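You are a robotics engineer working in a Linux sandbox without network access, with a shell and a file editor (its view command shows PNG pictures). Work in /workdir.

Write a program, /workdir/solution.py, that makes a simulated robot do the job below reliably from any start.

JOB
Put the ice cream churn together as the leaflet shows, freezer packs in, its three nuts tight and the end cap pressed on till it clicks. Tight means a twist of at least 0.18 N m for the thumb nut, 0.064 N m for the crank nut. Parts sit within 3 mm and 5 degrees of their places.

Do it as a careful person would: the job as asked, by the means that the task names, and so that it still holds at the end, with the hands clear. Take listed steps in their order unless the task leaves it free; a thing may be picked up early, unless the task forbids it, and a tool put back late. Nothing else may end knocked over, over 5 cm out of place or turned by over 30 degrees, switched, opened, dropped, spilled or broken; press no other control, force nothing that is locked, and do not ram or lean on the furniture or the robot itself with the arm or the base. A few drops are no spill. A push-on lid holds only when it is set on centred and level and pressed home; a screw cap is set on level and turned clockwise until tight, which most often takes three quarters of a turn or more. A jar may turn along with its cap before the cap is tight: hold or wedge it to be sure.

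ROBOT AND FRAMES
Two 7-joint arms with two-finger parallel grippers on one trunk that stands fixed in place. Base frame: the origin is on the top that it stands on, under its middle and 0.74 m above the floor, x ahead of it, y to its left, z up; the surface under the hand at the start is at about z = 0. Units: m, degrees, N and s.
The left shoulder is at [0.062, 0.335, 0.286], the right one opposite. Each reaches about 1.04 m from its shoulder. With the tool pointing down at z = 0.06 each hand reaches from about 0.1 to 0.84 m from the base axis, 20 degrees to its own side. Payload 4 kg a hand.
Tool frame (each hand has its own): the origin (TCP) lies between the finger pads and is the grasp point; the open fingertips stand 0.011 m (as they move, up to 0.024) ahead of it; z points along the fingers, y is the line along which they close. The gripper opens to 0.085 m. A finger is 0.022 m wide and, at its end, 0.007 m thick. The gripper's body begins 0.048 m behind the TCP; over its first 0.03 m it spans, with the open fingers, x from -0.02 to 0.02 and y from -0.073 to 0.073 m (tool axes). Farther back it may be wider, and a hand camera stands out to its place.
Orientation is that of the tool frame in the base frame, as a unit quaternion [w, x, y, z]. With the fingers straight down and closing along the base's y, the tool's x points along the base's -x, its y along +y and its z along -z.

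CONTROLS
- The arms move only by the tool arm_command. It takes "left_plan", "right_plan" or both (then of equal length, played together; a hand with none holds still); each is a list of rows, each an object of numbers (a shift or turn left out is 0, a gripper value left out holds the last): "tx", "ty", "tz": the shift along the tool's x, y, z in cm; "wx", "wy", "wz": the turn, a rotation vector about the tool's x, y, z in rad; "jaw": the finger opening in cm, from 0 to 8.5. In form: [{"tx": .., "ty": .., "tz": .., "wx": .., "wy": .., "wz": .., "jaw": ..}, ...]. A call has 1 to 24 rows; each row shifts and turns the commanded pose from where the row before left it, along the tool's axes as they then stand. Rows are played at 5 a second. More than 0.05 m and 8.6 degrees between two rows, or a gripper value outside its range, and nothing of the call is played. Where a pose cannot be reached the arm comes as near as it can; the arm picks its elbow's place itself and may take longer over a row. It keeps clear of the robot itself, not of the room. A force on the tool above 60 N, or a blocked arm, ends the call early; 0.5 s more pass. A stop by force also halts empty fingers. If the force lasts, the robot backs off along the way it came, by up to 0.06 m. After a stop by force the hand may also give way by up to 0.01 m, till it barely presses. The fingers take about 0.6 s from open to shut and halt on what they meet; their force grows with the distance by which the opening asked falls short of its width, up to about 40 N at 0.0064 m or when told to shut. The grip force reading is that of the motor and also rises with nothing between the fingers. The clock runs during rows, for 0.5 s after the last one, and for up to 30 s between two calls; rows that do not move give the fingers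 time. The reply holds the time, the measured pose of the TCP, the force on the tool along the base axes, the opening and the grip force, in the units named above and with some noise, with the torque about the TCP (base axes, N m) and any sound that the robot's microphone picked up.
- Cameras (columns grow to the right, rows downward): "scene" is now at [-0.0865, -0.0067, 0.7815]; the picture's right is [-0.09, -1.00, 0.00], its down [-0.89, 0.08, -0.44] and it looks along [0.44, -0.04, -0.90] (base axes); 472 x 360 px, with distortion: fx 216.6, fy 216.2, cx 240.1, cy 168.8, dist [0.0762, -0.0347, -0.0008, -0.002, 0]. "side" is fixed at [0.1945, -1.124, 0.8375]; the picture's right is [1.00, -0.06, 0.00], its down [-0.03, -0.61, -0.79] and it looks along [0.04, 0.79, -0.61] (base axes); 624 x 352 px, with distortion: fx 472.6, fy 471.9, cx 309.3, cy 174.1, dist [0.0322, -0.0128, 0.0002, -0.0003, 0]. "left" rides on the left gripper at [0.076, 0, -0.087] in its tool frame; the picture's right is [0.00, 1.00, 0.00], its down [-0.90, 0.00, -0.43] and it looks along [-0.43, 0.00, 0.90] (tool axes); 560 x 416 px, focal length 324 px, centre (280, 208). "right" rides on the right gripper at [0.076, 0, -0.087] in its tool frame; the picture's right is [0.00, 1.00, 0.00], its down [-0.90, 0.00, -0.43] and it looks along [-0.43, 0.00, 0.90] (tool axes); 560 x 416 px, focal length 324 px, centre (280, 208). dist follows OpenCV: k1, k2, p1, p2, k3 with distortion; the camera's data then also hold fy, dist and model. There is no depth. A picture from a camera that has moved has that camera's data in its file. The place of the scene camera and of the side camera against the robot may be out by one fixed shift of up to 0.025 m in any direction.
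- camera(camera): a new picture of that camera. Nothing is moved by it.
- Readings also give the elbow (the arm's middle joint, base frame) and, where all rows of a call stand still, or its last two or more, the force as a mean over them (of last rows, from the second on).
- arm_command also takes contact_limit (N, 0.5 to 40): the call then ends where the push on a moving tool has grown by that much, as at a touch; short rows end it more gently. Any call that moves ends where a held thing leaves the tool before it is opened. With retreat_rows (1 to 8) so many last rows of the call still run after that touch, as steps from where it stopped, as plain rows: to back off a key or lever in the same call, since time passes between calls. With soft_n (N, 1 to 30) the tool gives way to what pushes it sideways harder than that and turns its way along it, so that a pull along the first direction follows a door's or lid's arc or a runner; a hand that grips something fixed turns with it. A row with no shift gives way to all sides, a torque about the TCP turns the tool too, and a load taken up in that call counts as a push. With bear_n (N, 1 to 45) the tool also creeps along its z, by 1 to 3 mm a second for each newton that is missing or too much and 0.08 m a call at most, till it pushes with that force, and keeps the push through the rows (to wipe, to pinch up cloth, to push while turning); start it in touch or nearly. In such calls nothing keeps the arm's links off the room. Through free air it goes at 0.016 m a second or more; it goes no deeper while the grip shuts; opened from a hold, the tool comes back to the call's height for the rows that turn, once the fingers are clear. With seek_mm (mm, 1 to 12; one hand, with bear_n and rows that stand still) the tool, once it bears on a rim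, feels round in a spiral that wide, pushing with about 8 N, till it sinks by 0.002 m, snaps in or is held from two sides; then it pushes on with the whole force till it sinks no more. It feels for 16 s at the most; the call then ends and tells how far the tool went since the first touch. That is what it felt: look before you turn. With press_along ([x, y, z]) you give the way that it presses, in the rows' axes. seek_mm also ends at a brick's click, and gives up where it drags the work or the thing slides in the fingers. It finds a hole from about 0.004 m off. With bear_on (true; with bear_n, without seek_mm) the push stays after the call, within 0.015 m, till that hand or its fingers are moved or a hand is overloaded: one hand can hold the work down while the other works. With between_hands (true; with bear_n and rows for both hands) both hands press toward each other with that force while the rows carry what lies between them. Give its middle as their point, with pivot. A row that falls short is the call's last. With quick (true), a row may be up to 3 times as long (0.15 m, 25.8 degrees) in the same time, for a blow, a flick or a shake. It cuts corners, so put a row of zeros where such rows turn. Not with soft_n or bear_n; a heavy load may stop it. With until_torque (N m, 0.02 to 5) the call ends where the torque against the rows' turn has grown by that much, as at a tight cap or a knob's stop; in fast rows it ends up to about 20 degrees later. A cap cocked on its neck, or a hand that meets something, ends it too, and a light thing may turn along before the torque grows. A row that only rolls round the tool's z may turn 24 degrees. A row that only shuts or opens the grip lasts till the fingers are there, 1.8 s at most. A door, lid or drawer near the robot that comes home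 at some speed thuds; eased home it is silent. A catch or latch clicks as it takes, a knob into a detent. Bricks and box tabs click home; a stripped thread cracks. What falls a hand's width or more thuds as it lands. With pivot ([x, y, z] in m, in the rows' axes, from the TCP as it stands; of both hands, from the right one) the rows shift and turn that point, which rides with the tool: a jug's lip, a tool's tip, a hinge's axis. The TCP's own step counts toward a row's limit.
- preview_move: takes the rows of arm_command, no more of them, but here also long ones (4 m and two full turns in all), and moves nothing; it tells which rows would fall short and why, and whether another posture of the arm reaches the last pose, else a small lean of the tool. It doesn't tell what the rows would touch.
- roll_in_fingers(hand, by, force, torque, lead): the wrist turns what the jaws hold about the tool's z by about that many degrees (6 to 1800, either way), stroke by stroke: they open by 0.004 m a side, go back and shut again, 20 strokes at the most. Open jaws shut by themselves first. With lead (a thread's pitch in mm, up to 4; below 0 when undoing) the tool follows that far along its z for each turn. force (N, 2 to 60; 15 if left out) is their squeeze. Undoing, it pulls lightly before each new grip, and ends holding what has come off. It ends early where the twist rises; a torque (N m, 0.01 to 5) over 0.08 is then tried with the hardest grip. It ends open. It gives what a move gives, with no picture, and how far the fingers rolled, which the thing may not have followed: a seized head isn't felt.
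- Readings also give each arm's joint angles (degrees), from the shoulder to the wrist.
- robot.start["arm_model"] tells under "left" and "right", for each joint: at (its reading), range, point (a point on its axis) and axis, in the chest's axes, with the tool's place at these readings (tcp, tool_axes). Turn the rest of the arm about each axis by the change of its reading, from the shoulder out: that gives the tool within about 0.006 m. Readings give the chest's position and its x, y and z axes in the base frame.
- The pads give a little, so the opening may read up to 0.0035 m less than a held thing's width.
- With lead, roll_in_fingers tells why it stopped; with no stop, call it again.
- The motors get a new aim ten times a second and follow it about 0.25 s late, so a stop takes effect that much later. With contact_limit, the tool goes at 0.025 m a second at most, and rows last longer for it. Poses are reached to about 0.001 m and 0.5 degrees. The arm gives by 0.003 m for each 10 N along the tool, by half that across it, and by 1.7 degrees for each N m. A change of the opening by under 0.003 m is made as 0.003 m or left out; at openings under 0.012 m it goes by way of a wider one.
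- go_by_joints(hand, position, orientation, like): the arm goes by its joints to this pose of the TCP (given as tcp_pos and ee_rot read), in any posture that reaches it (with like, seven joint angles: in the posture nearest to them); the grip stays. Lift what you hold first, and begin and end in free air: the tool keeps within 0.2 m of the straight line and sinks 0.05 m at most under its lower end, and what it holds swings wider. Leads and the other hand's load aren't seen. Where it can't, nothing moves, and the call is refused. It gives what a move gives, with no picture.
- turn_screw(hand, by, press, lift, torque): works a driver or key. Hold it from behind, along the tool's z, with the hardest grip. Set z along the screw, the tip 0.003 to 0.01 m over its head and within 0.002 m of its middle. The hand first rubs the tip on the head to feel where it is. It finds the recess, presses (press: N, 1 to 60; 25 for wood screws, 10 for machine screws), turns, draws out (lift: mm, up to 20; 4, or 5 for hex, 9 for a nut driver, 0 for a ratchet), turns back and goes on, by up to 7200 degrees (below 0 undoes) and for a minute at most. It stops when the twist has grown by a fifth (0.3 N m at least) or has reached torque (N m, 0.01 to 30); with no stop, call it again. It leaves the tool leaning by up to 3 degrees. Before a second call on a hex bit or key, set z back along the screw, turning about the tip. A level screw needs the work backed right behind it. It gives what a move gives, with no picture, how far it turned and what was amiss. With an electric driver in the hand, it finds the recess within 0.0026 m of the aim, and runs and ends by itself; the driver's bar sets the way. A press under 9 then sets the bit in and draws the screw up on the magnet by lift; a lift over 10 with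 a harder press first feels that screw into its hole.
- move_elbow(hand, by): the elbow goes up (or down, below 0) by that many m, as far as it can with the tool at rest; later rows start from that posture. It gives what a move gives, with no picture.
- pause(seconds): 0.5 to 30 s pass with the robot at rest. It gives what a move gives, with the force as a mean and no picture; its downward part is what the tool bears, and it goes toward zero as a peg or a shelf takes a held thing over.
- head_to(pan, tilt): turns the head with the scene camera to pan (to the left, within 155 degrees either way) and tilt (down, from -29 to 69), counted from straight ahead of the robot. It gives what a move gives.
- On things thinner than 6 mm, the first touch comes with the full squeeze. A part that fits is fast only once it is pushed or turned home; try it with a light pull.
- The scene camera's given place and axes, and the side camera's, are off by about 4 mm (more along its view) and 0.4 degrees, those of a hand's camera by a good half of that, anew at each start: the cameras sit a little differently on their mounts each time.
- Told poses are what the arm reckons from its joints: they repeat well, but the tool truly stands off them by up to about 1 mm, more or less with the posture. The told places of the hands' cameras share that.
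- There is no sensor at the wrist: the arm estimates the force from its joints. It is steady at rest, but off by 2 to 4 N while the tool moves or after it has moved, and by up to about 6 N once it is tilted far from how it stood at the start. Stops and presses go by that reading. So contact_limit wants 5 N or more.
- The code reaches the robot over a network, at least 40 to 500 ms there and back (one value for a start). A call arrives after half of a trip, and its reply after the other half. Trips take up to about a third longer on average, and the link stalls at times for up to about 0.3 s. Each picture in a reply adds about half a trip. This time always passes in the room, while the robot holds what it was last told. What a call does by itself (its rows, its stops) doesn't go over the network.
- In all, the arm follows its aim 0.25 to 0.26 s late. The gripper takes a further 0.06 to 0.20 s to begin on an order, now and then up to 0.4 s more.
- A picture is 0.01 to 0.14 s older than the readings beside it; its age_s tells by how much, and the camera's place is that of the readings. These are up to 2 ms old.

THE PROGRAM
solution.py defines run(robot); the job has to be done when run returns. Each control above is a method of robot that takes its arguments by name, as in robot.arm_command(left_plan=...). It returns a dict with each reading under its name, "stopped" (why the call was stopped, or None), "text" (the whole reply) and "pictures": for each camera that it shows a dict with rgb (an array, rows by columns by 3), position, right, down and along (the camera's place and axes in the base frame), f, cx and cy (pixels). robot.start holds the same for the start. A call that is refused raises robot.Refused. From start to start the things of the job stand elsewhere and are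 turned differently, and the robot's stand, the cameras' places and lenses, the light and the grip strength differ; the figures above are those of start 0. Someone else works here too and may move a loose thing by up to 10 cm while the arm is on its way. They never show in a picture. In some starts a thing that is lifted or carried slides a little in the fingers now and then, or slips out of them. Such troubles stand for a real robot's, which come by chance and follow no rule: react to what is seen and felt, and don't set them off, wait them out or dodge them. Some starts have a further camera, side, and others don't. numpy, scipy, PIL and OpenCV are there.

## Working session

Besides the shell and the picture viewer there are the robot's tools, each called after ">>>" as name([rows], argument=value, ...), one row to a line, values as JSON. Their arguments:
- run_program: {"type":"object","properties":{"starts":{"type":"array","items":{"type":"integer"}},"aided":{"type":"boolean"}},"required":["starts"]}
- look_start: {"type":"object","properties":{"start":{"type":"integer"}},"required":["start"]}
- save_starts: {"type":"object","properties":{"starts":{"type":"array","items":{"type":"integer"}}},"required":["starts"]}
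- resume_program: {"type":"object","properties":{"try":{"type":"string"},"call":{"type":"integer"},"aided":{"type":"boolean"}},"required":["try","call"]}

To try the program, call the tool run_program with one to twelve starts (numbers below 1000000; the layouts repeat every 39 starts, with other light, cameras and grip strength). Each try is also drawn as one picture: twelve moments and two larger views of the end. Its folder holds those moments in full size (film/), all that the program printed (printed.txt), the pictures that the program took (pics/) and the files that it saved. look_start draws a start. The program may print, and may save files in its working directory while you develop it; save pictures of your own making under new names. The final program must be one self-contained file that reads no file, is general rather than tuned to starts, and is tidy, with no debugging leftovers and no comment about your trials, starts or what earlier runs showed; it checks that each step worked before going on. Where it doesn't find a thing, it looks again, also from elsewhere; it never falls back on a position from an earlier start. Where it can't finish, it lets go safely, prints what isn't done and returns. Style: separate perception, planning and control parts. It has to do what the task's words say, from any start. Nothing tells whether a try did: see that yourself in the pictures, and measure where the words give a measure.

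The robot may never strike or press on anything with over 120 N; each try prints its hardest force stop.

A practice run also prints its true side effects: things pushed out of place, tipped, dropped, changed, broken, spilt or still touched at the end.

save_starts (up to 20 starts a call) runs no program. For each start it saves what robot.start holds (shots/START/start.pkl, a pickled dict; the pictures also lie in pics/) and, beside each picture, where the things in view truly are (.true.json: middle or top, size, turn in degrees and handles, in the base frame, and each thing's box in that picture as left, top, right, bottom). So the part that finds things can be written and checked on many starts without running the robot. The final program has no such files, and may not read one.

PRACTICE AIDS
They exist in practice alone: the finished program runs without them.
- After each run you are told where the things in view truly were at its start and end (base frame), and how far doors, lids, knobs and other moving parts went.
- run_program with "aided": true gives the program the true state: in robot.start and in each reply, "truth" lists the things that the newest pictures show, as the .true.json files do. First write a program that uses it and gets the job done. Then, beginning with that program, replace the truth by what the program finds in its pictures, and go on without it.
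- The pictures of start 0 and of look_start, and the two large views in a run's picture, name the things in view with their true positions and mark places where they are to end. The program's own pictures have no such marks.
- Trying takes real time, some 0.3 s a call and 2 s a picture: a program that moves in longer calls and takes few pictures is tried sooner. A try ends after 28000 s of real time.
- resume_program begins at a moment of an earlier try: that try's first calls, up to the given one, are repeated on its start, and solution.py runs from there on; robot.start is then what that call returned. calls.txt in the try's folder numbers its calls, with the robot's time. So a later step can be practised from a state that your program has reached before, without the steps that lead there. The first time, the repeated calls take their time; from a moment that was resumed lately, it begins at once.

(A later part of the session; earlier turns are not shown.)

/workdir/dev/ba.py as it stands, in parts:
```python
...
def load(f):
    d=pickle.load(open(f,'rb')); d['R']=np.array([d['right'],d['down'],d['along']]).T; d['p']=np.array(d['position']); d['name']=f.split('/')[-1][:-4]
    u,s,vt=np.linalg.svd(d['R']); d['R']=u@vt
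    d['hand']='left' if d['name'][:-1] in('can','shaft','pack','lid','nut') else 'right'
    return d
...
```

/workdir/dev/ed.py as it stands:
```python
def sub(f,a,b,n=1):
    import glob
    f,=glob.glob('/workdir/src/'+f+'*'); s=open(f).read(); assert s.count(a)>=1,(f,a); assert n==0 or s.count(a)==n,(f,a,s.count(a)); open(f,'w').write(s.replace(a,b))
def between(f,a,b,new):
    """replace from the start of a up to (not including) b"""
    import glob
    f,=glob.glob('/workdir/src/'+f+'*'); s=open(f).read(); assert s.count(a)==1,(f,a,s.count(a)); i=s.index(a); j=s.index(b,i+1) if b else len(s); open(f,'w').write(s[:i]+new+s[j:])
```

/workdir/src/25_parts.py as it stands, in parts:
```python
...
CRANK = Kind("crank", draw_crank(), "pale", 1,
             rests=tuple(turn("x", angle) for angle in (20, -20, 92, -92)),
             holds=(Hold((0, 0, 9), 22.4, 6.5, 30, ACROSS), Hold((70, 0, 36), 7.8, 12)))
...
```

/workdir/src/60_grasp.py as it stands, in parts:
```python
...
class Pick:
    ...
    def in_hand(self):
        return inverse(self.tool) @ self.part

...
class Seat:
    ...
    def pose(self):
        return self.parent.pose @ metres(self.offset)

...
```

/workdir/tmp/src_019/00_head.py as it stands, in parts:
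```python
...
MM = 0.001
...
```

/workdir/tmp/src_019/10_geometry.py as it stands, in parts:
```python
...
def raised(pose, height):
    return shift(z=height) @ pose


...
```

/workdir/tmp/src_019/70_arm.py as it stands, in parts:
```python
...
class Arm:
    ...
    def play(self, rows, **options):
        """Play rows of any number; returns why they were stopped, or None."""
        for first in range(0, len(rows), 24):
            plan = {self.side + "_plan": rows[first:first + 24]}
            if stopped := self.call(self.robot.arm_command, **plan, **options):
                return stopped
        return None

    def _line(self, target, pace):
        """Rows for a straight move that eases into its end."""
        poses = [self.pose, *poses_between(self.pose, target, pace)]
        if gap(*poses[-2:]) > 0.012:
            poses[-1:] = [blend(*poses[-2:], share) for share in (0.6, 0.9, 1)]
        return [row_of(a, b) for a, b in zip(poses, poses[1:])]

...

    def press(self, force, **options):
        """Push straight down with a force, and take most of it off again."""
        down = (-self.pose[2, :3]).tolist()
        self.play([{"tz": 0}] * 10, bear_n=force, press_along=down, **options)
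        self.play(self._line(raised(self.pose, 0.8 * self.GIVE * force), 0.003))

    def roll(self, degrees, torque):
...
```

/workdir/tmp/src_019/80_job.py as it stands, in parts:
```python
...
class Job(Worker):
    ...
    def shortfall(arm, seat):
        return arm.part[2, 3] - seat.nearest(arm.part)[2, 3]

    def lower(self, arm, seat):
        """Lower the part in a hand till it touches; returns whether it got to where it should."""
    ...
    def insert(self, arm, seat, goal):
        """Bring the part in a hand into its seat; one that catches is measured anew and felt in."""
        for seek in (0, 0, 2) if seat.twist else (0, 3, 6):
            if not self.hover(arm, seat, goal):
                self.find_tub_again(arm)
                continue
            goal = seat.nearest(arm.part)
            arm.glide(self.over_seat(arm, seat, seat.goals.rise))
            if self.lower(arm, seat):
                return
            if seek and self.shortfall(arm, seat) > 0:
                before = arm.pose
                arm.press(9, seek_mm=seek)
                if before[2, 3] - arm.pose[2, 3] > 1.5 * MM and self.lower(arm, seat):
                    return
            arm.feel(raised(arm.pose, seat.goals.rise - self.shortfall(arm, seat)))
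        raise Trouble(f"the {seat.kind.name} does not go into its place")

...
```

```bash
cd /workdir; cat src/25_parts.py src/20_shapes.py
```

```text
# ======================================================================================
# The parts of the churn, each drawn upright on its origin, and the things around them
# ======================================================================================

FLOOR = 12.0
SLEEVES = [turn("z", angle) @ shift(62.5) for angle in (45, 135, 225, 315)]
STUDS = [shift(104), shift(-104)]
HUB, CRANK_PIN = shift(z=150), shift(70)
BOARD = 8.0
STAND = shift(122, -90)
THREAD, THREAD_LENGTH = 1 * MM, 6 * MM


def draw_tub():
    shape = Shape().lathe([(0, 0), (85.4, 0), (93, 126), (83.8, 126), (80.4, FLOOR), (0, FLOOR)],
                          sides=64)
    shape.lathe([(48.7, FLOOR), (48.7, 20.5), (44.6, 20.5), (44.6, FLOOR)], sides=48, smooth=(0, 3))
    for sleeve in SLEEVES:
        shape.tube((13.3, 30.6), (11.4, 28.4), FLOOR, 35, sleeve)
    for stud, angle in zip(STUDS, (0, 180)):
        shape.lathe([(9.1, 126), (9.1, 150), (0, 150)], stud)
        shape.lathe([(3, 150), (3, 167), (2, 168), (0, 168)], stud, sides=16, smooth=(1,))
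        shape.prism([(89, 100), (115.2, 120), (115.2, 126), (89, 126)], -12.9, 12.9,
                    turn("z", angle) @ turn("x", 90))
    return shape.finish(1.5)


def draw_can():
    shape = Shape().lathe([(0, 0), (43, 0), (44, 1), (44, 118), (41.7, 118), (41.7, 4), (0, 4)],
                          sides=48, smooth=(1, 5))
    return shape.lathe([(8, 4), (8, 17), (4.5, 17), (4.5, 4)], smooth=(0,)).finish(1.2)


def draw_shaft():
    shape = Shape().lathe([(0, 0), (3, 0), (4, 1.5), (4, 14.5)], sides=16, smooth=(2, 3))
    shape.lathe([(0, 14.5), (10, 14.5), (10, 17.5), (0, 17.5)])
    shape.box((4, 4), 17.5, 166).box((3.2, 3.2), 169.3, 169.4)
    return shape.lathe([(3, 169.4), (3, 179), (1.9, 180), (0, 180)], sides=16,
                       smooth=(0, 1)).finish(0.8)


def draw_paddle():
    shape = Shape().tube((9, 9), (5.3, 5.3), 0, 28)
    for angle in (0, 90, 180, 270):
        shape.box((14.5, 1.6), 1.5, 19.4, turn("z", angle) @ shift(23.5))
    return shape.finish(0.8)


def draw_lid():
    return Shape().lathe([(6.3, 6), (36.1, 6), (36.1, 0), (38.9, 0), (40.7, 1.8), (40.7, 6),
                          (46, 6), (46, 9), (14, 9), (14, 22), (6.9, 22), (6.3, 21), (6.3, 6)],
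                         sides=48, smooth=(12,)).finish(1)


def draw_pack():
    shape = Shape().box((26.5, 9.9), 0.5, 95.3)
    shape.edges = []
    corners = np.array(list(itertools.product((-25.3, 25.3), (-8.7, 8.7), (1.7, 94.1)))) * MM
    shape.walls += [(a, b, 1.7 * MM, 1.7 * MM) for a, b in itertools.combinations(corners, 2)
                    if np.count_nonzero(a - b) == 1]
    return shape.lathe([(8.45, 95.8), (8.45, 109), (7.5, 110), (0, 110)], smooth=(1,)).finish(1)


def draw_bridge():
    end = [(104 + 13 * np.cos(t), 13 * np.sin(t)) for t in np.linspace(0.1, 2.26, 10)]
    ring = [(19 * np.cos(t), 19 * np.sin(t)) for t in np.linspace(0.74, 1.47, 5)]
    half = end + ring + [(-x, y) for x, y in (end + ring)[::-1]]
    shape = Shape().prism(half + [(x, -y) for x, y in half[::-1]], 0, 8, smooth=True)
    for hole, radius in zip([np.eye(4), *STUDS], (9.3, 5, 5)):
        shape.lathe([(radius, 8)], hole)
    return shape.finish(1)


def draw_collar(hole, neck, shoulder, radius, height):
    return Shape().lathe([(hole, 0), (neck, 0), (neck, shoulder), (radius, shoulder),
                          (radius, height), (hole, height), (hole, 0)], smooth=(6,)).finish(0.7)


def draw_crank():
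    shape = Shape().tube((11.3, 11.3), (4.55, 4.55), 0, 16).box((33.5, 8), 0, 8, shift(44.8))
    return shape.lathe([(4, 8), (4, 56), (3.6, 56), (3.6, 63), (2.55, 64), (0, 64)], CRANK_PIN,
                       sides=16, smooth=(2, 3)).finish(0.8)


def draw_grip():
    return Shape().lathe([(5.1, 0), (9.9, 0), (11.7, 15), (11.7, 30), (9.9, 45), (5.6, 45),
                          (5.1, 44), (5.1, 0)], smooth=(2, 3, 7)).finish(0.7)


def draw_dome(hole, radius, shoulder, top, height):
    return Shape().lathe([(hole, 0), (radius, 0), (radius, shoulder), (top, height),
                          (0, height)]).finish(0.6)


def draw_pack_board():
    shape = Shape().box((150, 135), 0, BOARD)
    for x in (-120, -60, 0, 60):
        shape.tube((15, 32), (12.4, 29), BOARD, 33, shift(x, -90))
    return shape.lathe([(12, BOARD), (12, 25.5), (5, 25.5)], STAND).finish(2)


def draw_bridge_board():
    shape = Shape().box((150, 140), 0, BOARD)
    for x in (-55, 55):
        shape.box((4, 24), BOARD, 18, shift(x, 110))
    return shape.finish(2)


def draw_leaflet():
    return Shape().prism([(0, 0), (286, 0), (143, 259)], -210.5, 210.5, turn("x", 90)).finish(3)


def draw_lugs():
    shape = Shape()
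    for stud in STUDS:
        shape.box((11, 12.9), 120, 126, stud).lathe([(9.1, 126), (9.1, 150)], stud)
    return shape.finish(3)


@dataclass(frozen=True)
class Hold:
    """A place to grip a part (mm): the fingers close along one of the azimuths about its z.

    They reach depth below the point, and may lean by up to slant when the part is fitted;
    a hold without a slant only serves to stand the part up.
    """

    point: tuple
    width: float
    depth: float
    slant: float = None
    azimuths: tuple = tuple(range(0, 360, 15))


@dataclass(eq=False)
class Kind:
    """A sort of thing: how it looks, how it may lie and where it is gripped.

    turns is the order of its symmetry about z (0 if round), patch the piece of it that has the
    colour, and perches the heights, besides table and board, at which it may be laid out.
    """

    name: str
    shape: Shape
    colour: str
    turns: int = 0
    count: int = 1
    rests: tuple = ()
    holds: tuple = ()
    patch: Shape = None
    perches: tuple = ()
    loose: bool = True

    def __post_init__(self):
        self.patch = self.patch or self.shape
        self.rests = (np.eye(4), *self.rests)

    @property
    def compact(self):
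        """Whether it is so small and squat that its outline is much the same from all sides."""
        return self.shape.radius < 0.02


ON_SIDE, ON_END, OVER = turn("x", 90), turn("y", 90), turn("x", 180)
TUMBLED = (turn("x", 25), turn("x", 52), ON_SIDE, OVER)
SQUARE, ACROSS, ALONG = (0, 90, 180, 270), (90, 270), (0, 180)

TUB = Kind("tub", draw_tub(), "red", 2, patch=draw_lugs())
CAN = Kind("can", draw_can(), "grey", patch=Shape().lathe([(44, 117), (44, 118)]).finish(3),
           holds=tuple(Hold(tuple(108 * UP + 42.85 * heading_vector(angle)), 4, 10, 20,
                            (angle, angle + 180)) for angle in range(0, 360, 30)))
SHAFT = Kind("shaft", draw_shaft(), "pale", 4, perches=(11,),
             rests=tuple(turn("x", angle) for angle in (25, 40, 55, 75, 92)),
             holds=(Hold((0, 0, 155), 8, 12, 60, SQUARE), Hold((0, 0, 135), 8, 12, 45, SQUARE),
                    *(Hold((0, 0, z), 8, 12, None, SQUARE) for z in (105, 75, 45))))
PADDLE = Kind("paddle", draw_paddle(), "pale", 4, 3, (OVER,),
              (Hold((0, 0, 24), 18, 3.5, 20, SQUARE),))
LID = Kind("lid", draw_lid(), "red", rests=(turn("x", 160),),
           holds=(Hold((0, 0, 16), 28, 5.5, 20),))
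PACK = Kind("freezer pack", draw_pack(), "blue", 2, 4,
            (ON_SIDE, ON_END, turn("x", 45), turn("y", 45)),
            (Hold((0, 0, 103), 16.9, 6, 20),
             *(Hold((0, 0, z), width, 12, None, azimuths) for z in (80, 55, 30, 8)
               for width, azimuths in ((20.8, ACROSS), (54, ALONG)))),
            Shape().box((27, 10.4), 0, 95.8).finish(3))
BRIDGE = Kind("bridge", draw_bridge(), "red", 2, perches=(18,),
              holds=(Hold((0, 0, 4), 38, 7, 38, ACROSS),
                     *(Hold((x, 0, 4), 24, 7, None, ACROSS) for x in (38, -38))))
THUMB_NUT = Kind("thumb nut", draw_collar(3.7, 8.1, 4, 12.8, 14), "yellow", 0, 2, TUMBLED,
                 (Hold((0, 0, 9), 26, 6, 0),))
BUSHING = Kind("bushing", draw_collar(6, 9, 8.2, 14, 18), "pale", 0, 1, TUMBLED,
               (Hold((0, 0, 13.5), 28, 4, 30),))
CRANK = Kind("crank", draw_crank(), "pale", 1,
             rests=tuple(turn("x", angle) for angle in (20, -20, 92, -92)),
             holds=(Hold((0, 0, 9), 22.4, 6.5, 30, ACROSS), Hold((70, 0, 36), 7.8, 12)))
GRIP = Kind("crank grip", draw_grip(), "brown", rests=(ON_SIDE,),
            holds=(Hold((0, 0, 27), 23.4, 11, 60), Hold((0, 0, 38), 22.6, 4), Hold((0, 0, 8), 22.6, 18)))
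CRANK_NUT = Kind("crank nut", draw_dome(3, 12.6, 13.2, 10.75, 17.3), "green", 0, 1, TUMBLED,
                 (Hold((0, 0, 8), 25.6, 5, 0),))
CAP = Kind("end cap", draw_dome(3, 8.82, 11, 5.96, 14.2), "black", 0, 1, TUMBLED,
           (Hold((0, 0, 7), 18.1, 4.5, 0), *(Hold((0, 0, 5), 18.1, depth) for depth in (8, 10, 18))))
PACK_BOARD = Kind("pack board", draw_pack_board(), "plywood", 1, loose=False)
BRIDGE_BOARD = Kind("bridge board", draw_bridge_board(), "plywood", 1, loose=False)
LEAFLET = Kind("leaflet", draw_leaflet(), "print", 2, loose=False)
BOARDS = (PACK_BOARD, BRIDGE_BOARD)
SEARCH_ORDER = (TUB, LEAFLET, PACK_BOARD, BRIDGE_BOARD, CAN, PACK, LID, BRIDGE, SHAFT, THUMB_NUT,
                CRANK_NUT, PADDLE, CRANK, BUSHING, GRIP, CAP)


def fingertip(opening):
    """How far the fingertips stand ahead of the TCP."""
    return np.sqrt(0.0571 ** 2 - (opening / 2 - 0.0056) ** 2) - 0.0328


def gripper_blocks(opening):
    """Convex pieces of a hand: (half width along x, middle in x, outline in y and z), in mm."""
    a, tip = opening / 2 / MM, fingertip(opening) / MM
    finger = [(11, 0, [(a, tip - 38), (a + 7.5, tip - 38), (a + 7.5, tip), (a, tip)]),
              (8, 0, [(a + 7, tip - 38), (a + 14, tip - 38), (a + 13, tip - 7), (a + 7, tip - 5)]),
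              (20, 0, [(5, -84), (19, -84), (a + 15, tip - 46), (a + 12, tip - 36),
                       (a + 1, tip - 40)]),
              (14, 0, [(a + 8, tip - 48), (48, -80), (66 + a / 7, -72 - a / 3),
                       (a + 31, tip - 40), (a + 14, tip - 34)])]
    mirrored = [(half, x, [(-y, z) for y, z in outline[::-1]]) for half, x, outline in finger]
    body = [(20, 0, [(-45, -90), (45, -90), (42, -72), (20, -48), (-20, -48), (-42, -72)])]
    return finger + mirrored + body


@lru_cache(maxsize=None)
def gripper_shape(half_millimetres):
    shape = Shape()
    for half, x, outline in gripper_blocks(half_millimetres * MM / 2):
        shape.prism(outline, x - half, x + half, turn("z", 90) @ turn("x", 90))
    return shape.finish(8)


def gripper_bodies(view):
    if view.tool is None:
        return []
    return [(gripper_shape(round(2 * view.opening / MM)), view.tool)]


def rod(a, b, radius, rings=2):
    """Rings of points round a thick line."""
    ring = np.array([heading_vector(angle) for angle in range(0, 360, 30)]) * radius
    ring = ring @ swing(UP, unit(b - a))[:3, :3].T
    return np.concatenate([middle + ring for middle in np.linspace(a, b, rings)])


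def block(xs, ys, zs):
    return np.array(list(itertools.product(xs, ys, zs))) * MM


def hand_hulls(opening):
    """Convex pieces of a hand with its camera and wrist, in the tool frame."""
    housings = [block((30, 100), (-25, 25), (-125, -76)), block((-62, 0), (-25, 25), (-130, -82)),
                block((0, 88), (-50, 50), (-190, -140)),
                rod(-0.078 * UP, -0.2 * UP, 0.042), rod(-0.15 * UP, -0.36 * UP, 0.052)]
    return gripper_shape(round(2 * opening / MM)).hulls + housings


MAST = [rod(np.zeros(3), 0.1 * UP, 0.055, 8), block((-110, 0, 85), (-35, 0, 35), (70, 100, 135)),
        rod(np.array([-0.02, 0, 0.1]), np.array([-0.1, 0, 0.85]), 0.05, 40)]
LINK_RADIUS = 0.053
```

```bash
cd /workdir; for r in 019_start92 019_start93 018_start43; do echo "=== $r"; awk '/^== step/{st=$3} st==15' runs/$r/log.txt | grep -v "refit.*\(tub\|can\|bridge\)" | cut -c1-200 | head -48; done
```

```text
=== 019_start92
== step 15 crank call 453 t 1266 real 2840 rss 254
  plan right [321.9 -375.7 32.0] pitch -10 hold 1 cost 3.54 to [361.5 -491.5 0.0] tilt 0 1.2s
  update v85 crank True [0.0 -0.7 -0.0][-0.0 -0.0 0.5] tilt 0.000441 score 0.834
  plan right [321.9 -376.7 32.0] pitch -10 hold 1 cost 2.54 to [361.5 -491.5 0.0] tilt 0 1.2s
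  close right w 8
  grip 461 w 8 [-0.1 -0.1 -0.3][-0.4 -0.1 0.1]
  inhand v86 [0.3 0.2 0.8][-0.4 0.9 -0.2] sup 0.738 444
  # 466 arm_ r {'contact_limit': 7} F [-0.5 0.9 1.4]  stopped in row 6 (right hand): the force on the tool changed by as much as was asked; the commanded pose now lies on the row's line, as far along 
  plan right [330.0 -480.0 32.0] pitch 0 hold 0 cost 0.671 final 0.2s
  update v87 crank True [0.2 0.3 0.0][-0.0 -0.0 -0.1] tilt 0.000515 score 0.761
  plan right [330.2 -479.7 32.0] pitch 0 hold 0 cost 0.661 final 0.2s
  close right w 22
  grip 477 w 22 [0.1 -0.2 0.3][-0.0 -0.2 -0.1]
  inhand v88 [0.8 0.0 -0.6][-0.0 3.9 -0.1] sup 0.698 242
    refit v88 shaft [-0.1 0.2 0.0][0.0 -0.0 0.2] sup 0.676 75
  # 485 arm_ r {'contact_limit': 7} F [0.4 0.1 1.8]  stopped in row 4 (right hand): the force on the tool changed by as much as was asked; the commanded pose now lies on the row's line, as far along a
  lower False short 7.8 [0.5 0.9 7.8][-0.2 0.1 -0.2]
  inhand v89 [0.2 0.1 -0.1][-0.0 0.7 -0.0] sup 0.67 243
    refit v89 shaft [0.2 -0.3 0.0][0.0 0.0 -0.3] sup 0.7 79
  # 493 arm_ r {'contact_limit': 7} F [0.9 -0.1 0.9]  stopped in row 4 (right hand): the force on the tool changed by as much as was asked; the commanded pose now lies on the row's line, as far along 
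  lower False short 9.19 [0.3 0.3 9.2][-0.1 0.0 0.1]
  # 494 arm_ r {'bear_n': 9, 'seek_mm': 3} F [1.1 -0.9 -0.5]  the right tool went since the first touch: [-0.0013, 0.0002, -0.007]|stopped in row 10 (right hand): it sank and bears again, or is held f
  press 9 False [-1.1 -0.3 -4.0][1.6 0.3 0.1] [1.1 -0.4 -0.6]
  # 496 arm_ r {'contact_limit': 7} F [-0.9 -0.3 0.4]  stopped in row 5 (right hand): the force on the tool changed by as much as was asked; the commanded pose now lies on the row's line, as far along
  lower False short 2.59 [-0.9 1.7 2.6][1.2 0.3 0.2]
  inhand v90 [-0.0 -0.0 -0.0][-0.0 0.8 0.0] sup 0.675 242
    refit v90 shaft [0.3 0.3 0.0][0.0 0.0 -0.3] sup 0.726 74
  # 504 arm_ r {'contact_limit': 7} F [0.1 0.7 1.2]  stopped in row 4 (right hand): the force on the tool changed by as much as was asked; the commanded pose now lies on the row's line, as far along a
  lower False short 9.05 [-0.1 1.2 9.0][0.3 -0.2 -0.4]
  # 505 arm_ r {'bear_n': 9, 'seek_mm': 6} F [0.6 -0.2 -0.4]  the right tool went since the first touch: [-0.0018, 0.0006, -0.0064]|stopped in row 10 (right hand): it sank and bears again, or is held 
  press 9 False [-1.3 -0.2 -4.5][0.6 0.1 0.1] [0.4 -0.6 -1.0]
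  # 507 arm_ r {'contact_limit': 7} F [-0.4 -0.6 0.0]  stopped in row 5 (right hand): the force on the tool changed by as much as was asked; the commanded pose now lies on the row's line, as far along
  lower True short 2.24 [-1.0 1.8 2.2][0.5 0.1 -0.3]
    refit v91 shaft [-0.2 -0.1 -0.0][-0.0 -0.0 -1.3] sup 0.648 67
    refit v91 crank [1.4 -2.5 0.3][0.3 0.1 -0.6] sup 0.621 286
  measure v91 crank [0.5 -0.7 2.4][2.7 1.4 0.8] sup 0.661 281
=== 019_start93
== step 15 crank call 400 t 1386 real 2946 rss 249
  plan left [323.1 -236.9 43.0] pitch 0 hold 0 cost 2.17 final 0.3s
  update v78 crank True [0.3 2.2 -2.4][-1.0 1.5 -0.1] tilt 0.000303 score 0.743
  update v79 crank True [-0.2 -1.9 2.6][-2.1 0.5 -0.0] tilt 2.21 score 0.76
  plan left [324.3 -234.9 41.3] pitch 0 hold 0 cost 2.23 final 0.4s
  close left w 22
  grip 411 w 22 [-0.1 0.5 0.6][-0.0 0.2 0.1]
  inhand v80 [0.0 0.0 0.2][0.1 0.0 0.1] sup 0.683 215
    refit v80 shaft [0.9 0.1 0.0][-0.0 0.0 -1.5] sup 0.704 72
  # 419 arm_ l {'contact_limit': 7} F [-0.3 -0.7 -1.2]  stopped in row 6 (left hand): the force on the tool changed by as much as was asked; the commanded pose now lies on the row's line, as far along
  lower False short 3 [-0.7 -0.2 3.0][-0.4 0.2 -0.2]
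  inhand v81 [0.3 0.1 -0.4][0.0 0.2 0.0] sup 0.69 213
    refit v81 shaft [0.1 -0.1 0.0][-0.0 0.0 -0.9] sup 0.734 73
  # 427 arm_ l {'contact_limit': 7} F [0.1 -1.0 -3.0]  stopped in row 4 (left hand): the force on the tool changed by as much as was asked; the commanded pose now lies on the row's line, as far along 
  lower False short 6.09 [-0.5 -0.8 6.1][0.3 0.3 -0.2]
  # 428 arm_ l {'bear_n': 9, 'seek_mm': 3} F [1.4 0.2 -1.3]  the left tool went since the first touch: [-0.0042, 0.0008, -0.0022]|stopped in row 10 (left hand): it sank and bears again, or is held fro
  press 9 False [-4.1 0.6 -1.2][-0.9 -0.9 0.1] [2.5 0.5 -3.7]
  inhand v82 [-0.3 -0.0 0.3][0.0 0.2 0.0] sup 0.686 215
    refit v82 shaft [-0.1 0.2 0.0][-0.0 0.0 -0.7] sup 0.73 72
  # 437 arm_ l {'contact_limit': 7} F [-0.2 -0.6 -1.4]  stopped in row 4 (left hand): the force on the tool changed by as much as was asked; the commanded pose now lies on the row's line, as far along
  lower False short 6.22 [-0.3 -0.5 6.2][0.0 -0.0 0.1]
  # 438 arm_ l {'bear_n': 9, 'seek_mm': 6} F [-0.1 -3.0 -1.2]  the left tool went since the first touch: [-0.0015, 0.0032, -0.0026]|stopped in row 10 (left hand): it sank and bears again, or is held f
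  press 9 False [-1.5 3.2 -1.7][-1.2 0.4 0.0] [0.3 -2.2 -2.4]
  # 440 arm_ l {'contact_limit': 7} F [-0.7 -0.9 -1.8]  stopped in row 4 (left hand): the force on the tool changed by as much as was asked; the commanded pose now lies on the row's line, as far along
  lower False short 3.32 [-1.6 1.7 3.3][-0.7 -0.0 0.2]
  TROUBLE 441 v82 the crank does not go into its place
  inhand v83 [-1.1 0.0 1.3][-0.0 -0.3 -0.1] sup 0.747 209
  # 446 arm_ l {'contact_limit': 7} F [-0.7 -1.2 -1.1]  stopped in row 6 (left hand): the force on the tool changed by as much as was asked; the commanded pose now lies on the row's line, as far along
== step 15 crank call 448 t 1499 real 3301 rss 249
  plan left [530.0 520.0 32.0] pitch 0 hold 0 cost 0.552 final 0.2s
  update v84 crank True [0.3 0.6 0.0][-0.0 0.0 0.1] tilt 0.000291 score 0.77
  plan left [530.3 520.6 32.0] pitch 0 hold 0 cost 0.516 final 0.2s
  close left w 22
  grip 455 w 22 [-0.1 -0.6 1.0][-0.2 0.1 0.0]
  inhand v85 [-0.2 -0.1 -0.4][-0.0 1.0 0.1] sup 0.714 207
    refit v85 shaft [-0.6 -0.8 -0.0][0.0 -0.0 0.0] sup 0.708 73
  # 463 arm_ l {'contact_limit': 7} F [1.0 -0.1 -0.7]  stopped in row 7 (left hand): the force on the tool changed by as much as was asked; the commanded pose now lies on the row's line, as far along 
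  lower True short 0.666 [0.0 0.3 0.7][0.2 0.2 -0.1]
    refit v86 shaft [-0.4 -0.2 -0.0][-0.0 -0.0 -0.8] sup 0.705 64
    refit v86 crank [0.8 0.7 0.2][-0.2 0.3 0.3] sup 0.674 268
  measure v86 crank [-0.1 -0.2 1.9][-1.8 2.0 1.0] sup 0.709 270
=== 018_start43
== step 15 crank call 373 t 1168 real 1820 rss 208
  plan right [377.9 -440.8 40.0] pitch 0 hold 0 cost 1.2 final 0.3s
  update v71 crank True [0.2 2.7 -0.0][-0.0 0.0 -0.2] tilt 0.000375 score 0.719
  update v72 crank True [-0.2 -2.1 2.9][-2.2 0.7 -0.0] tilt 2.27 score 0.721
  plan right [378.4 -439.0 41.5] pitch 0 hold 0 cost 0.682 final 0.2s
  close right w 22
  grip 385 w 22 [0.8 -0.0 0.1][-0.4 -0.0 -0.4]
  inhand v73 [0.6 -0.2 -1.2][0.0 0.4 0.0] sup 0.628 241
    refit v73 shaft [0.3 0.2 0.0][-0.0 0.0 2.4] sup 0.576 74
  # 392 arm_ r {'contact_limit': 7} F [-1.2 0.1 -0.1]  stopped in row 6 (right hand): the force on the tool changed by as much as was asked; the commanded pose now lies on the row's line, as far along
  lower False short 19.6 [-0.9 0.2 19.6][-0.2 0.2 0.1]
  inhand v74 [0.2 -0.2 -0.3][-0.1 0.1 -0.0] sup 0.613 258
    refit v74 shaft [-0.6 0.5 0.0][-0.0 0.0 0.2] sup 0.595 76
  # 400 arm_ r {'contact_limit': 7} F [-0.7 0.1 -0.7]  stopped in row 4 (right hand): the force on the tool changed by as much as was asked; the commanded pose now lies on the row's line, as far along
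  lower False short 8.97 [-0.5 0.6 9.0][0.2 0.5 0.1]
  # 401 arm_ r {'bear_n': 9, 'seek_mm': 3} F [0.9 0.9 6.6]  the right tool went since the first touch: [-0.0015, 0.0017, -0.0043]
  press 9 False [-1.8 0.3 -4.7][0.1 0.1 0.1] [1.5 1.2 1.2]
  # 403 arm_ r {'contact_limit': 7} F [0.9 0.6 -0.4]  stopped in row 3 (right hand): the force on the tool changed by as much as was asked; the commanded pose now lies on the row's line, as far along 
  lower False short 4.28 [-2.7 0.6 4.3][0.2 0.7 0.2]
  inhand v75 [0.4 -0.2 -0.6][-0.1 1.0 -0.1] sup 0.604 256
    refit v75 shaft [-1.3 -0.5 0.0][0.0 -0.0 -0.3] sup 0.575 72
  # 411 arm_ r {'contact_limit': 7} F [0.3 -0.1 -0.3]  stopped in row 4 (right hand): the force on the tool changed by as much as was asked; the commanded pose now lies on the row's line, as far along
  lower False short 7.89 [-0.6 0.9 7.9][0.6 0.5 0.4]
  # 412 arm_ r {'bear_n': 9, 'seek_mm': 6} F [2.0 -1.1 0.3]  the right tool went since the first touch: [-0.0037, 0.0017, -0.0026]|stopped in row 10 (right hand): it sank and bears again, or is held f
  press 9 False [-3.2 2.3 -1.7][-0.5 -1.2 -0.3] [3.1 -1.2 -1.5]
  # 414 arm_ r {'contact_limit': 7} F [0.7 -1.5 1.4]  stopped in row 4 (right hand): the force on the tool changed by as much as was asked; the commanded pose now lies on the row's line, as far along 
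  lower False short 5.27 [-3.1 2.4 5.3][0.1 -0.5 0.1]
  TROUBLE 415 v75 the crank does not go into its place
  inhand v76 [-1.0 -0.1 1.1][0.0 0.2 -0.0] sup 0.636 253
  # 419 arm_ r {'contact_limit': 7} F [0.3 -1.1 1.9]  stopped in row 5 (right hand): the force on the tool changed by as much as was asked; the commanded pose now lies on the row's line, as far along 
== step 15 crank call 421 t 1287 real 2073 rss 210
  plan right [330.0 -580.0 32.0] pitch 0 hold 0 cost 0.576 final 0.2s
  update v77 crank True [-1.4 -2.0 0.0][0.0 -0.0 -0.4] tilt 0.000138 score 0.749
  plan right [328.4 -581.8 32.0] pitch 0 hold 0 cost 0.561 final 0.2s
  close right w 22
  grip 427 w 22 [-0.5 -0.5 0.1][-0.1 -0.3 -0.2]
  inhand v78 [0.5 0.1 -0.5][0.0 4.2 0.1] sup 0.628 236
    refit v78 shaft [1.5 0.4 0.0][-0.0 0.0 0.9] sup 0.579 73
  # 435 arm_ r {'contact_limit': 7} F [1.8 -0.5 -1.3]  stopped in row 8 (right hand): the force on the tool changed by as much as was asked; the commanded pose now lies on the row's line, as far along
  lower True short 0.066 [-0.4 -0.1 0.1][0.1 0.2 0.3]
    refit v79 shaft [1.2 -1.7 0.0][0.0 0.0 1.0] sup 0.568 69
    refit v79 crank [1.0 -1.5 0.6][0.4 0.8 -0.1] sup 0.601 280
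  measure v79 crank [-0.5 0.5 0.1][2.2 2.4 -1.0] sup 0.631 276
```

```bash
cd /workdir; cat src/55_space.py; cd dev; cat sl.py; python sl.py '01[5-9]*' | cut -c1-220
```

```text
# ======================================================================================
# Planning: room for a hand, its load and its arm
# ======================================================================================

class Solid:
    """A union of convex bodies whose distance from points can be told."""

    FAR = 0.03

    def __init__(self, hulls):
        planes = [np.unique(ConvexHull(hull).equations.round(5), axis=0) for hull in hulls]
        self.starts = np.cumsum([0] + [len(group) for group in planes[:-1]])
        self.planes = np.concatenate(planes).astype(np.float32)
        self.corners = np.concatenate(hulls)
        self.low, self.high = self.corners.min(0) - self.FAR, self.corners.max(0) + self.FAR

    def distance(self, pose, points):
        local = apply(inverse(pose), points).astype(np.float32)
        local = local[((local > self.low) & (local < self.high)).all(1)]
        heights = self.planes[:, :3] @ local.T + self.planes[:, 3:]
        return float(np.maximum.reduceat(heights, self.starts).min(initial=self.FAR))


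@lru_cache(maxsize=None)
def hand_solid(millimetres):
    return Solid(hand_hulls(millimetres * MM))


@lru_cache(maxsize=None)
def part_solid(kind):
    return Solid([kind.shape.corners])


def scattered(hull, count=400):
    """Points on the surface of a convex body."""
    faces = hull[ConvexHull(hull).simplices]
    weights = np.random.default_rng(0).dirichlet((1, 1, 1), count)
    return np.r_[hull, np.einsum("nk,nkj->nj", weights, faces[np.arange(count) % len(faces)])]


class Space:
    """The things round an arm as points, dense near a focus, and the floor under them."""

    def __init__(self, scene, things, fixtures, focus=None):
        self.scene, self.wall = scene, scene.wall
        groups = [*fixtures, *map(scattered, scene.clutter)]
        for thing in things:
            groups.append(apply(thing.pose, thing.kind.shape.coarse))
            if focus is not None:
                fine = apply(thing.pose, thing.kind.shape.fine)
                groups.append(fine[np.linalg.norm(fine - focus, axis=1) < 0.09])
        points = np.concatenate(groups)
        self.points = points[points[:, 2] > (BOARD + 1) * MM]
        self.tall = self.points[self.points[:, 2] > 0.2]
        if focus is not None:
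            self.points = self.points[np.linalg.norm(self.points - focus, axis=1) < 0.5]

    def floor_room(self, solid, pose):
        corners = apply(pose, solid.corners)
        corners = corners[corners[:, 2] < corners[:, 2].min() + BOARD * MM]
        around = 3 * MM * np.array([(1, 0, 0), (-1, 0, 0), (0, 1, 0), (0, -1, 0)])
        return (corners[:, 2] - self.scene.floor(corners + around[:, None])).min()

    def wall_room(self, solid, pose):
        return self.wall - (solid.corners @ pose[0, :3]).max() - pose[0, 3]

    def hand_room(self, tool, opening):
        hand = hand_solid(round(opening / MM))
        return min(hand.distance(tool, self.points), self.wall_room(hand, tool))

    def arm_room(self, kinematics, joints):
        """Distance of the upper arm's outer part and of the forearm from the tall things."""
        elbow, wrist, _ = kinematics.forward(joints)
        rooms = []
        for a, b in ((0.6 * kinematics.shoulder + 0.4 * elbow, elbow), (elbow, wrist)):
            along = np.clip((self.tall - a) @ (b - a) / ((b - a) @ (b - a)), 0, 1)
            rooms.append(np.linalg.norm(self.tall - a - along[:, None] * (b - a), axis=1).min())
        return min(*rooms, self.wall - max(wrist[0], elbow[0])) - LINK_RADIUS

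    def room(self, kinematics, joints, opening, load):
        """The least room of the hand, the arm and a load (kind, pose in the tool frame)."""
        tool = kinematics.forward(joints)[2]
        bodies = [(hand_solid(round(opening / MM)), tool)]
        if load:
            bodies.append((part_solid(load[0]), tool @ load[1]))
        rooms = [min(solid.distance(pose, self.points), self.floor_room(solid, pose),
                     self.wall_room(solid, pose)) for solid, pose in bodies]
        return min(*rooms, 4 * self.arm_room(kinematics, joints))

    def passable(self, kinematics, path, opening, load, room):
        """Whether a path keeps some room; with none asked for, it may lead out of a tight spot."""
        need = room or -np.inf
        for joints in path:
            here = self.room(kinematics, joints, opening, load)
            if here < need:
                return False
            need = room or min(max(need, here - 1.5 * MM), 2 * MM)
        return True


def joint_path(start, end):
    return np.linspace(start, end, int(abs(end - start)[:6].max() / 3 + abs(end - start)[6] / 12) + 2)


def hops(kinematics, start, end):
    """A move of the joints, cut up so that the tool keeps near a straight line in each piece."""
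    path = np.array([kinematics.forward(joints)[2][:3, 3] for joints in np.linspace(start, end, 9)])
    line = np.linspace(path[0], path[-1], 9)
    if np.linalg.norm(path - line, axis=1).max() < 0.13 and \
            path[:, 2].min() > line[:, 2].min() - 0.035:
        return [end]
    middle = (start + end) / 2
    return hops(kinematics, start, middle) + hops(kinematics, middle, end)


class Router:
    """Finds ways for an arm: straight up, across by the joints and straight down again."""

    TOP = 0.5

    def __init__(self, space, kinematics, opening, load):
        self.space, self.kinematics, self.opening, self.load = space, kinematics, opening, load

    def is_free(self, a, b, room):
        return self.space.passable(self.kinematics, joint_path(a, b), self.opening, self.load, room)

    def rises(self, joints, least=0.0):
        """Postures on the hand's way straight up, as (height, joints), from a least rise on."""
        tool = self.kinematics.forward(joints)[2]
        room = min(self.space.hand_room(tool, self.opening), 0.003) - 0.002
        found = [(tool[2, 3], joints)]
        for rise in np.arange(0.03, self.TOP - tool[2, 3], 0.03):
            above = self.kinematics.solve(raised(tool, rise), found[-1][1])
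            if above is None or abs(above - found[-1][1]).max() > 60 or self.space.hand_room(
                    raised(tool, rise), self.opening) < room:
                break
            found.append((tool[2, 3] + rise, above))
        return found[min(round(least / 0.03), len(found) - 1):]

    def across(self, starts, ends, room):
        """The lowest free move between two columns of postures, or None."""
        tried = set()
        for height in sorted(height for height, _ in starts + ends):
            pair = tuple(max(sum(z <= height for z, _ in column) - 1, 0) for column in (starts, ends))
            stops = [starts[pair[0]][1], ends[pair[1]][1]]
            if pair not in tried and self.is_free(*stops, room):
                return stops
            tried.add(pair)
        return None

    def climb(self, column, room):
        """A free move from a column of postures to one high above the table, or None."""
        foot = self.kinematics.shoulder * [1, 1, 0]
        angle = bearing(self.kinematics.forward(column[0][1])[2][:3, 3] - foot)
        for (_, low), aside, reach in itertools.product(column, (0, 30, -30), (0.33, 0.45)):
            place = foot + reach * heading_vector(angle + aside) + 0.42 * UP
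            high = self.kinematics.solve(shift(*place) @ pointing(angle + aside))
            if high is not None and self.is_free(low, high := np.r_[high[:6], low[6]], room):
                return [low, high]
        return None

    def route(self, joints, target, least=0.0):
        """The posture to rise to and those to swing through toward a target, or None.

        A small load that only goes a short way needs less room, and so stays nearer the table.
        """
        end = self.kinematics.solve(target)
        if end is None or self.space.hand_room(target, self.opening) < 0:
            return None
        starts, ends = self.rises(joints, least), self.rises(end, least)
        nimble = self.load is not None and self.load[0].shape.radius < 0.03 and gap(
            self.kinematics.forward(joints)[2], target) < 0.25
        for room in (0.02, 0.008, 0.002, 0)[int(nimble):]:
            stops = self.across(starts, ends, room)
            if not stops and (out := self.climb(starts, room)) and (back := self.climb(ends, room)):
                stops = out + back[::-1] if self.is_free(out[1], back[1], room) else None
            if stops:
                return stops[0], [hop for a, b in zip(stops, stops[1:])
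                                  for hop in hops(self.kinematics, a, b)]
        return None
from lib import *
import re,sys
d=pickle.load(open('/workdir/shots/0/start.pkl','rb')); KIN={s:Kinematics(d['arm_model'][s],d['chest position']) for s in('left','right')}
for f in sorted(glob.glob(f'/workdir/runs/{sys.argv[1]}/log.txt')):
    L=open(f).read().split('\n'); ng=0
    for i,l in enumerate(L):
        if l.startswith('  grip '): g=l.split()[1]; ng+=1
        if l.startswith('  plan') and '[' in l: pl=l
        if 'slipped out' in l and 'TROUBLE' in l:
            m=re.match(r'\s*swing (\w+) \[(.*?)\]',L[i+1]); p=''
            if m: p=(KIN[m[1]].forward(np.array(m[2].split(),float))[2][:3,3]*1000).round().astype(int)
            fd=next((x for x in L[i+1:i+14] if x.startswith('  found')),'')
            print(f.split('/')[-2][:3],f.split('start')[1][:-8],l.split('the ')[1].split(' slip')[0],'grip#',ng,'+',int(l.split()[1])-int(g) if g.isdigit() else '',re.search(r'\[.*?\]',pl)[0],'final' if 'final' in pl else 'relay',p,' '.join(fd.split()[2:]).split('[')[-1])
017 23 thumb nut grip# 13 + 2 [369.7 321.0 15.0] final [379 293 106] 374.5 295.5 15.0] tilt 1.82e-05 0.884
017 23 thumb nut grip# 14 + 2 [295.9 299.3 15.0] final [292 264 108] 293.1 277.3 15.0] tilt 2.7e-06 0.896
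017 23 thumb nut grip# 16 + 1 [175.9 350.1 7.0] relay  
017 26 freezer pack grip# 8 + 1 [389.3 115.3 62.8] final  387.7 115.9 62.8] tilt 9.94e-05 0.652
017 34 crank grip# 16 + 2 [317.3 -397.5 40.0] final [ 327 -318  181] 348.3 -280.1 16.7] tilt 93.2 0.742
018 39 shaft grip# 2 + 2 [462.2 149.7 101.0] final [398  62 325] 468.4 134.7 98.0] tilt 0.000164 0.509
018 55 thumb nut grip# 13 + 4 [284.3 649.5 15.0] relay  548.8 -57.5 7.0] tilt 6.27e-05 0.911
018 55 thumb nut grip# 14 + 2 [549.7 -60.3 7.0] final [445  77 216] 452.8 77.2 15.0] tilt 4.48e-05 0.893
018 58 bridge grip# 11 + 1 [312.7 112.9 21.1] final  312.8 114.9 22.0] tilt 9.73e-05 0.769
018 58 thumb nut grip# 13 + 2 [300.2 656.0 15.0] final [369 595 102] 351.7 608.2 15.0] tilt 4.63e-05 0.836
018 68 freezer pack grip# 8 + 1 [288.6 155.7 62.8] final  288.9 155.9 62.8] tilt 0.000219 0.54
018 68 bushing grip# 17 + 1 [191.8 -204.9 17.0] final  126.7 -220.7 9.0] tilt 180 0.825
019 86 bridge grip# 11 + 1 [337.0 -204.1 22.0] final  336.4 -202.2 22.0] tilt 7.95e-05 0.79
019 88 shaft grip# 2 + 2 [461.2 50.0 101.0] final [ 272 -138  320] 466.2 36.0 101.0] tilt 0.00014 0.507
019 89 freezer pack grip# 10 + 1 [273.5 267.9 49.1] relay  347.6 274.9 14.4] tilt 88.4 0.829
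019 89 bushing grip# 17 + 2 [176.8 -208.8 12.6] relay [ 165 -134  310] 
019 91 freezer pack grip# 10 + 7 [476.8 27.8 26.5] relay  477.2 30.0 26.9] tilt 89.9 0.726
019 92 thumb nut grip# 14 + 1 [351.6 420.2 15.0] final  348.8 402.4 20.7] tilt 89.7 0.774
019 93 end cap grip# 24 + 7 [312.2 -212.6 16.6] relay  218.8 -103.1 17.1] tilt 22.5 0.624
```

```bash
cd /workdir/dev; cat > /tmp/e1.py <<'EOF'
from ed import *
sub('70','''    def press(self, force, **options):
        """Push straight down with a force, and take most of it off again."""
        down = (-self.pose[2, :3]).tolist()
        self.play([{"tz": 0}] * 10, bear_n=force, press_along=down, **options)
        self.play(self._line(raised(self.pose, 0.8 * self.GIVE * force), 0.003))
''','''    def press(self, force, rows=None, **options):
        """Push straight down with a force, and take most of it off again."""
        down = (-self.pose[2, :3]).tolist()
        self.play(rows or [{"tz": 0}] * 10, bear_n=force, press_along=down, **options)
        self.play(self._line(raised(self.pose, 0.8 * self.GIVE * force), 0.003))

    def rock(self, force):
        """Push the part in the hand down while leaning it a little to all sides."""
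        rows = [{axis: sign * 0.025} for axis in ("wy", "wx", "wy")
                for sign in (1, 1, -1, -1, -1, -1, 1, 1)]
        self.press(force, rows, pivot=self.load.in_hand[:3, 3].tolist())
''')
sub('80','''            if seek and self.shortfall(arm, seat) > 0:
                before = arm.pose
                arm.press(9, seek_mm=seek)
                if before[2, 3] - arm.pose[2, 3] > 1.5 * MM and self.lower(arm, seat):
                    return
''','''            short = self.shortfall(arm, seat)
            if seat.kind is CRANK and short < 0.014:
                arm.rock(9)
            elif seek and short > 0:
                arm.press(9, seek_mm=seek)
            if self.shortfall(arm, seat) < short - 0.5 * MM and self.lower(arm, seat):
                return
''')
EOF
python /tmp/e1.py 2>&1 || PYTHONPATH=. python /tmp/e1.py; sleep 500; cat ../tmp/ma.txt ../tmp/mb.txt | cut -c1-200
```

```text
Traceback (most recent call last):
  File "/tmp/e1.py", line 1, in <module>
    from ed import *
ModuleNotFoundError: No module named 'ed'
11 freezer pack ok [] [] [] relays 1 slow 22
```

```bash
cd /workdir; awk 'length>100{print FILENAME":"FNR": "$0}' src/*.py | wc -l; awk 'length>100{print FILENAME":"FNR": "$0}' src/*.py
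```

```text
24
src/25_parts.py:199:             holds=(Hold((0, 0, 27), 23.4, 11, 60), Hold((0, 0, 38), 22.6, 4), Hold((0, 0, 8), 22.6, 18)))
src/25_parts.py:203:            (Hold((0, 0, 7), 18.1, 4.5, 0), *(Hold((0, 0, 5), 18.1, depth) for depth in (8, 10, 18))))
src/30_fit.py:110:     """The pose step, within spread, that lays the lines on the most edges (cross-entropy search)."""
src/40_find.py:18:     "plywood": lambda a, b, light, dip: ramp(a - b, -0.035, -0.07) * ramp(np.hypot(a, b), 0.2, 0.14),
src/40_find.py:29:     "teal": lambda a, b, light, dip: ramp(a, -0.35, -0.5) * ramp(abs(b - 0.25 * a + 0.11), 0.11, 0.07),
src/40_find.py:138:         """How well a patch is filled with the colour, less how much of it spills round the patch."""
src/40_find.py:183:             yield metres(shift(*start) @ turn("z", bearing(axis)) @ turn("y", angle_between(axis, UP)))
src/45_scene.py:78:                 cv2.circle(blobs, (int(column), int(row)), int(size + patch.radius / cell / 2), 0, -1)
src/45_scene.py:151:             return [(pose, evidence.best_views(apply(pose, kind.shape.coarse), 3)) for pose in poses]
src/55_space.py:104:     return np.linspace(start, end, int(abs(end - start)[:6].max() / 3 + abs(end - start)[6] / 12) + 2)
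src/55_space.py:146:             pair = tuple(max(sum(z <= height for z, _ in column) - 1, 0) for column in (starts, ends))
src/60_grasp.py:7: PITCHES = tuple(side * pitch for pitch in (0, 10, 20, 30, 38, 45, 52, 60, 75, 90, 105, 120, 128, 135,
src/60_grasp.py:20:         over = shift(*point) @ nudge(np.r_[0, 0, 0, np.pi * heading_vector(azimuth)]) @ shift(*-point)
src/60_grasp.py:141:         return make_pose(swing(pose[:3, 2], goals[0][:3, 2])[:3, :3] @ pose[:3, :3], goals[0][:3, 3])
src/60_grasp.py:215:                     pick = Pick(arm, hold, pitch, spun, spun @ grasp_pose(hold, azimuth - spin, pitch))
src/60_grasp.py:243:         pick.cost = cost + crowd + min(lift / (2.5 * MM), 3) + min(abs(pick.pitch), 90) / 12 + (slope / 40) ** 2
src/60_grasp.py:264:             low = min(space.hand_room(tool @ turn("z", roll), width + 7 * MM) for roll in goals.rolls)
src/60_grasp.py:265:             high = min(space.hand_room(raised(tool, up), width + 7 * MM) for up in (0.008, 0.025, 0.05))
src/60_grasp.py:381:         for router, tool, start in ((empty, pick.tool, pick.standoff), (laden, pick.tool, pick.tool),
src/60_grasp.py:420:         swept = np.concatenate([apply(turning @ turn("z", roll), hand) for roll in range(0, 360, 12)])
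src/60_grasp.py:428:             cost = self.reach_cost(holder, space, [tool, pick.standoff, raised(pick.standoff, 0.06)])
src/70_arm.py:155:         """Turn a nut between the fingers; returns the degrees and whether the torque was reached."""
src/80_job.py:147:         stages = [(entry + 0.012, 0.005), (entry + 0.003, 0.003), (min(entry, 0.012) - 0.004, 0.004),
src/80_job.py:218:         """Turn a nut that rests on its thread down till it is tight; one that jams is backed off."""
```

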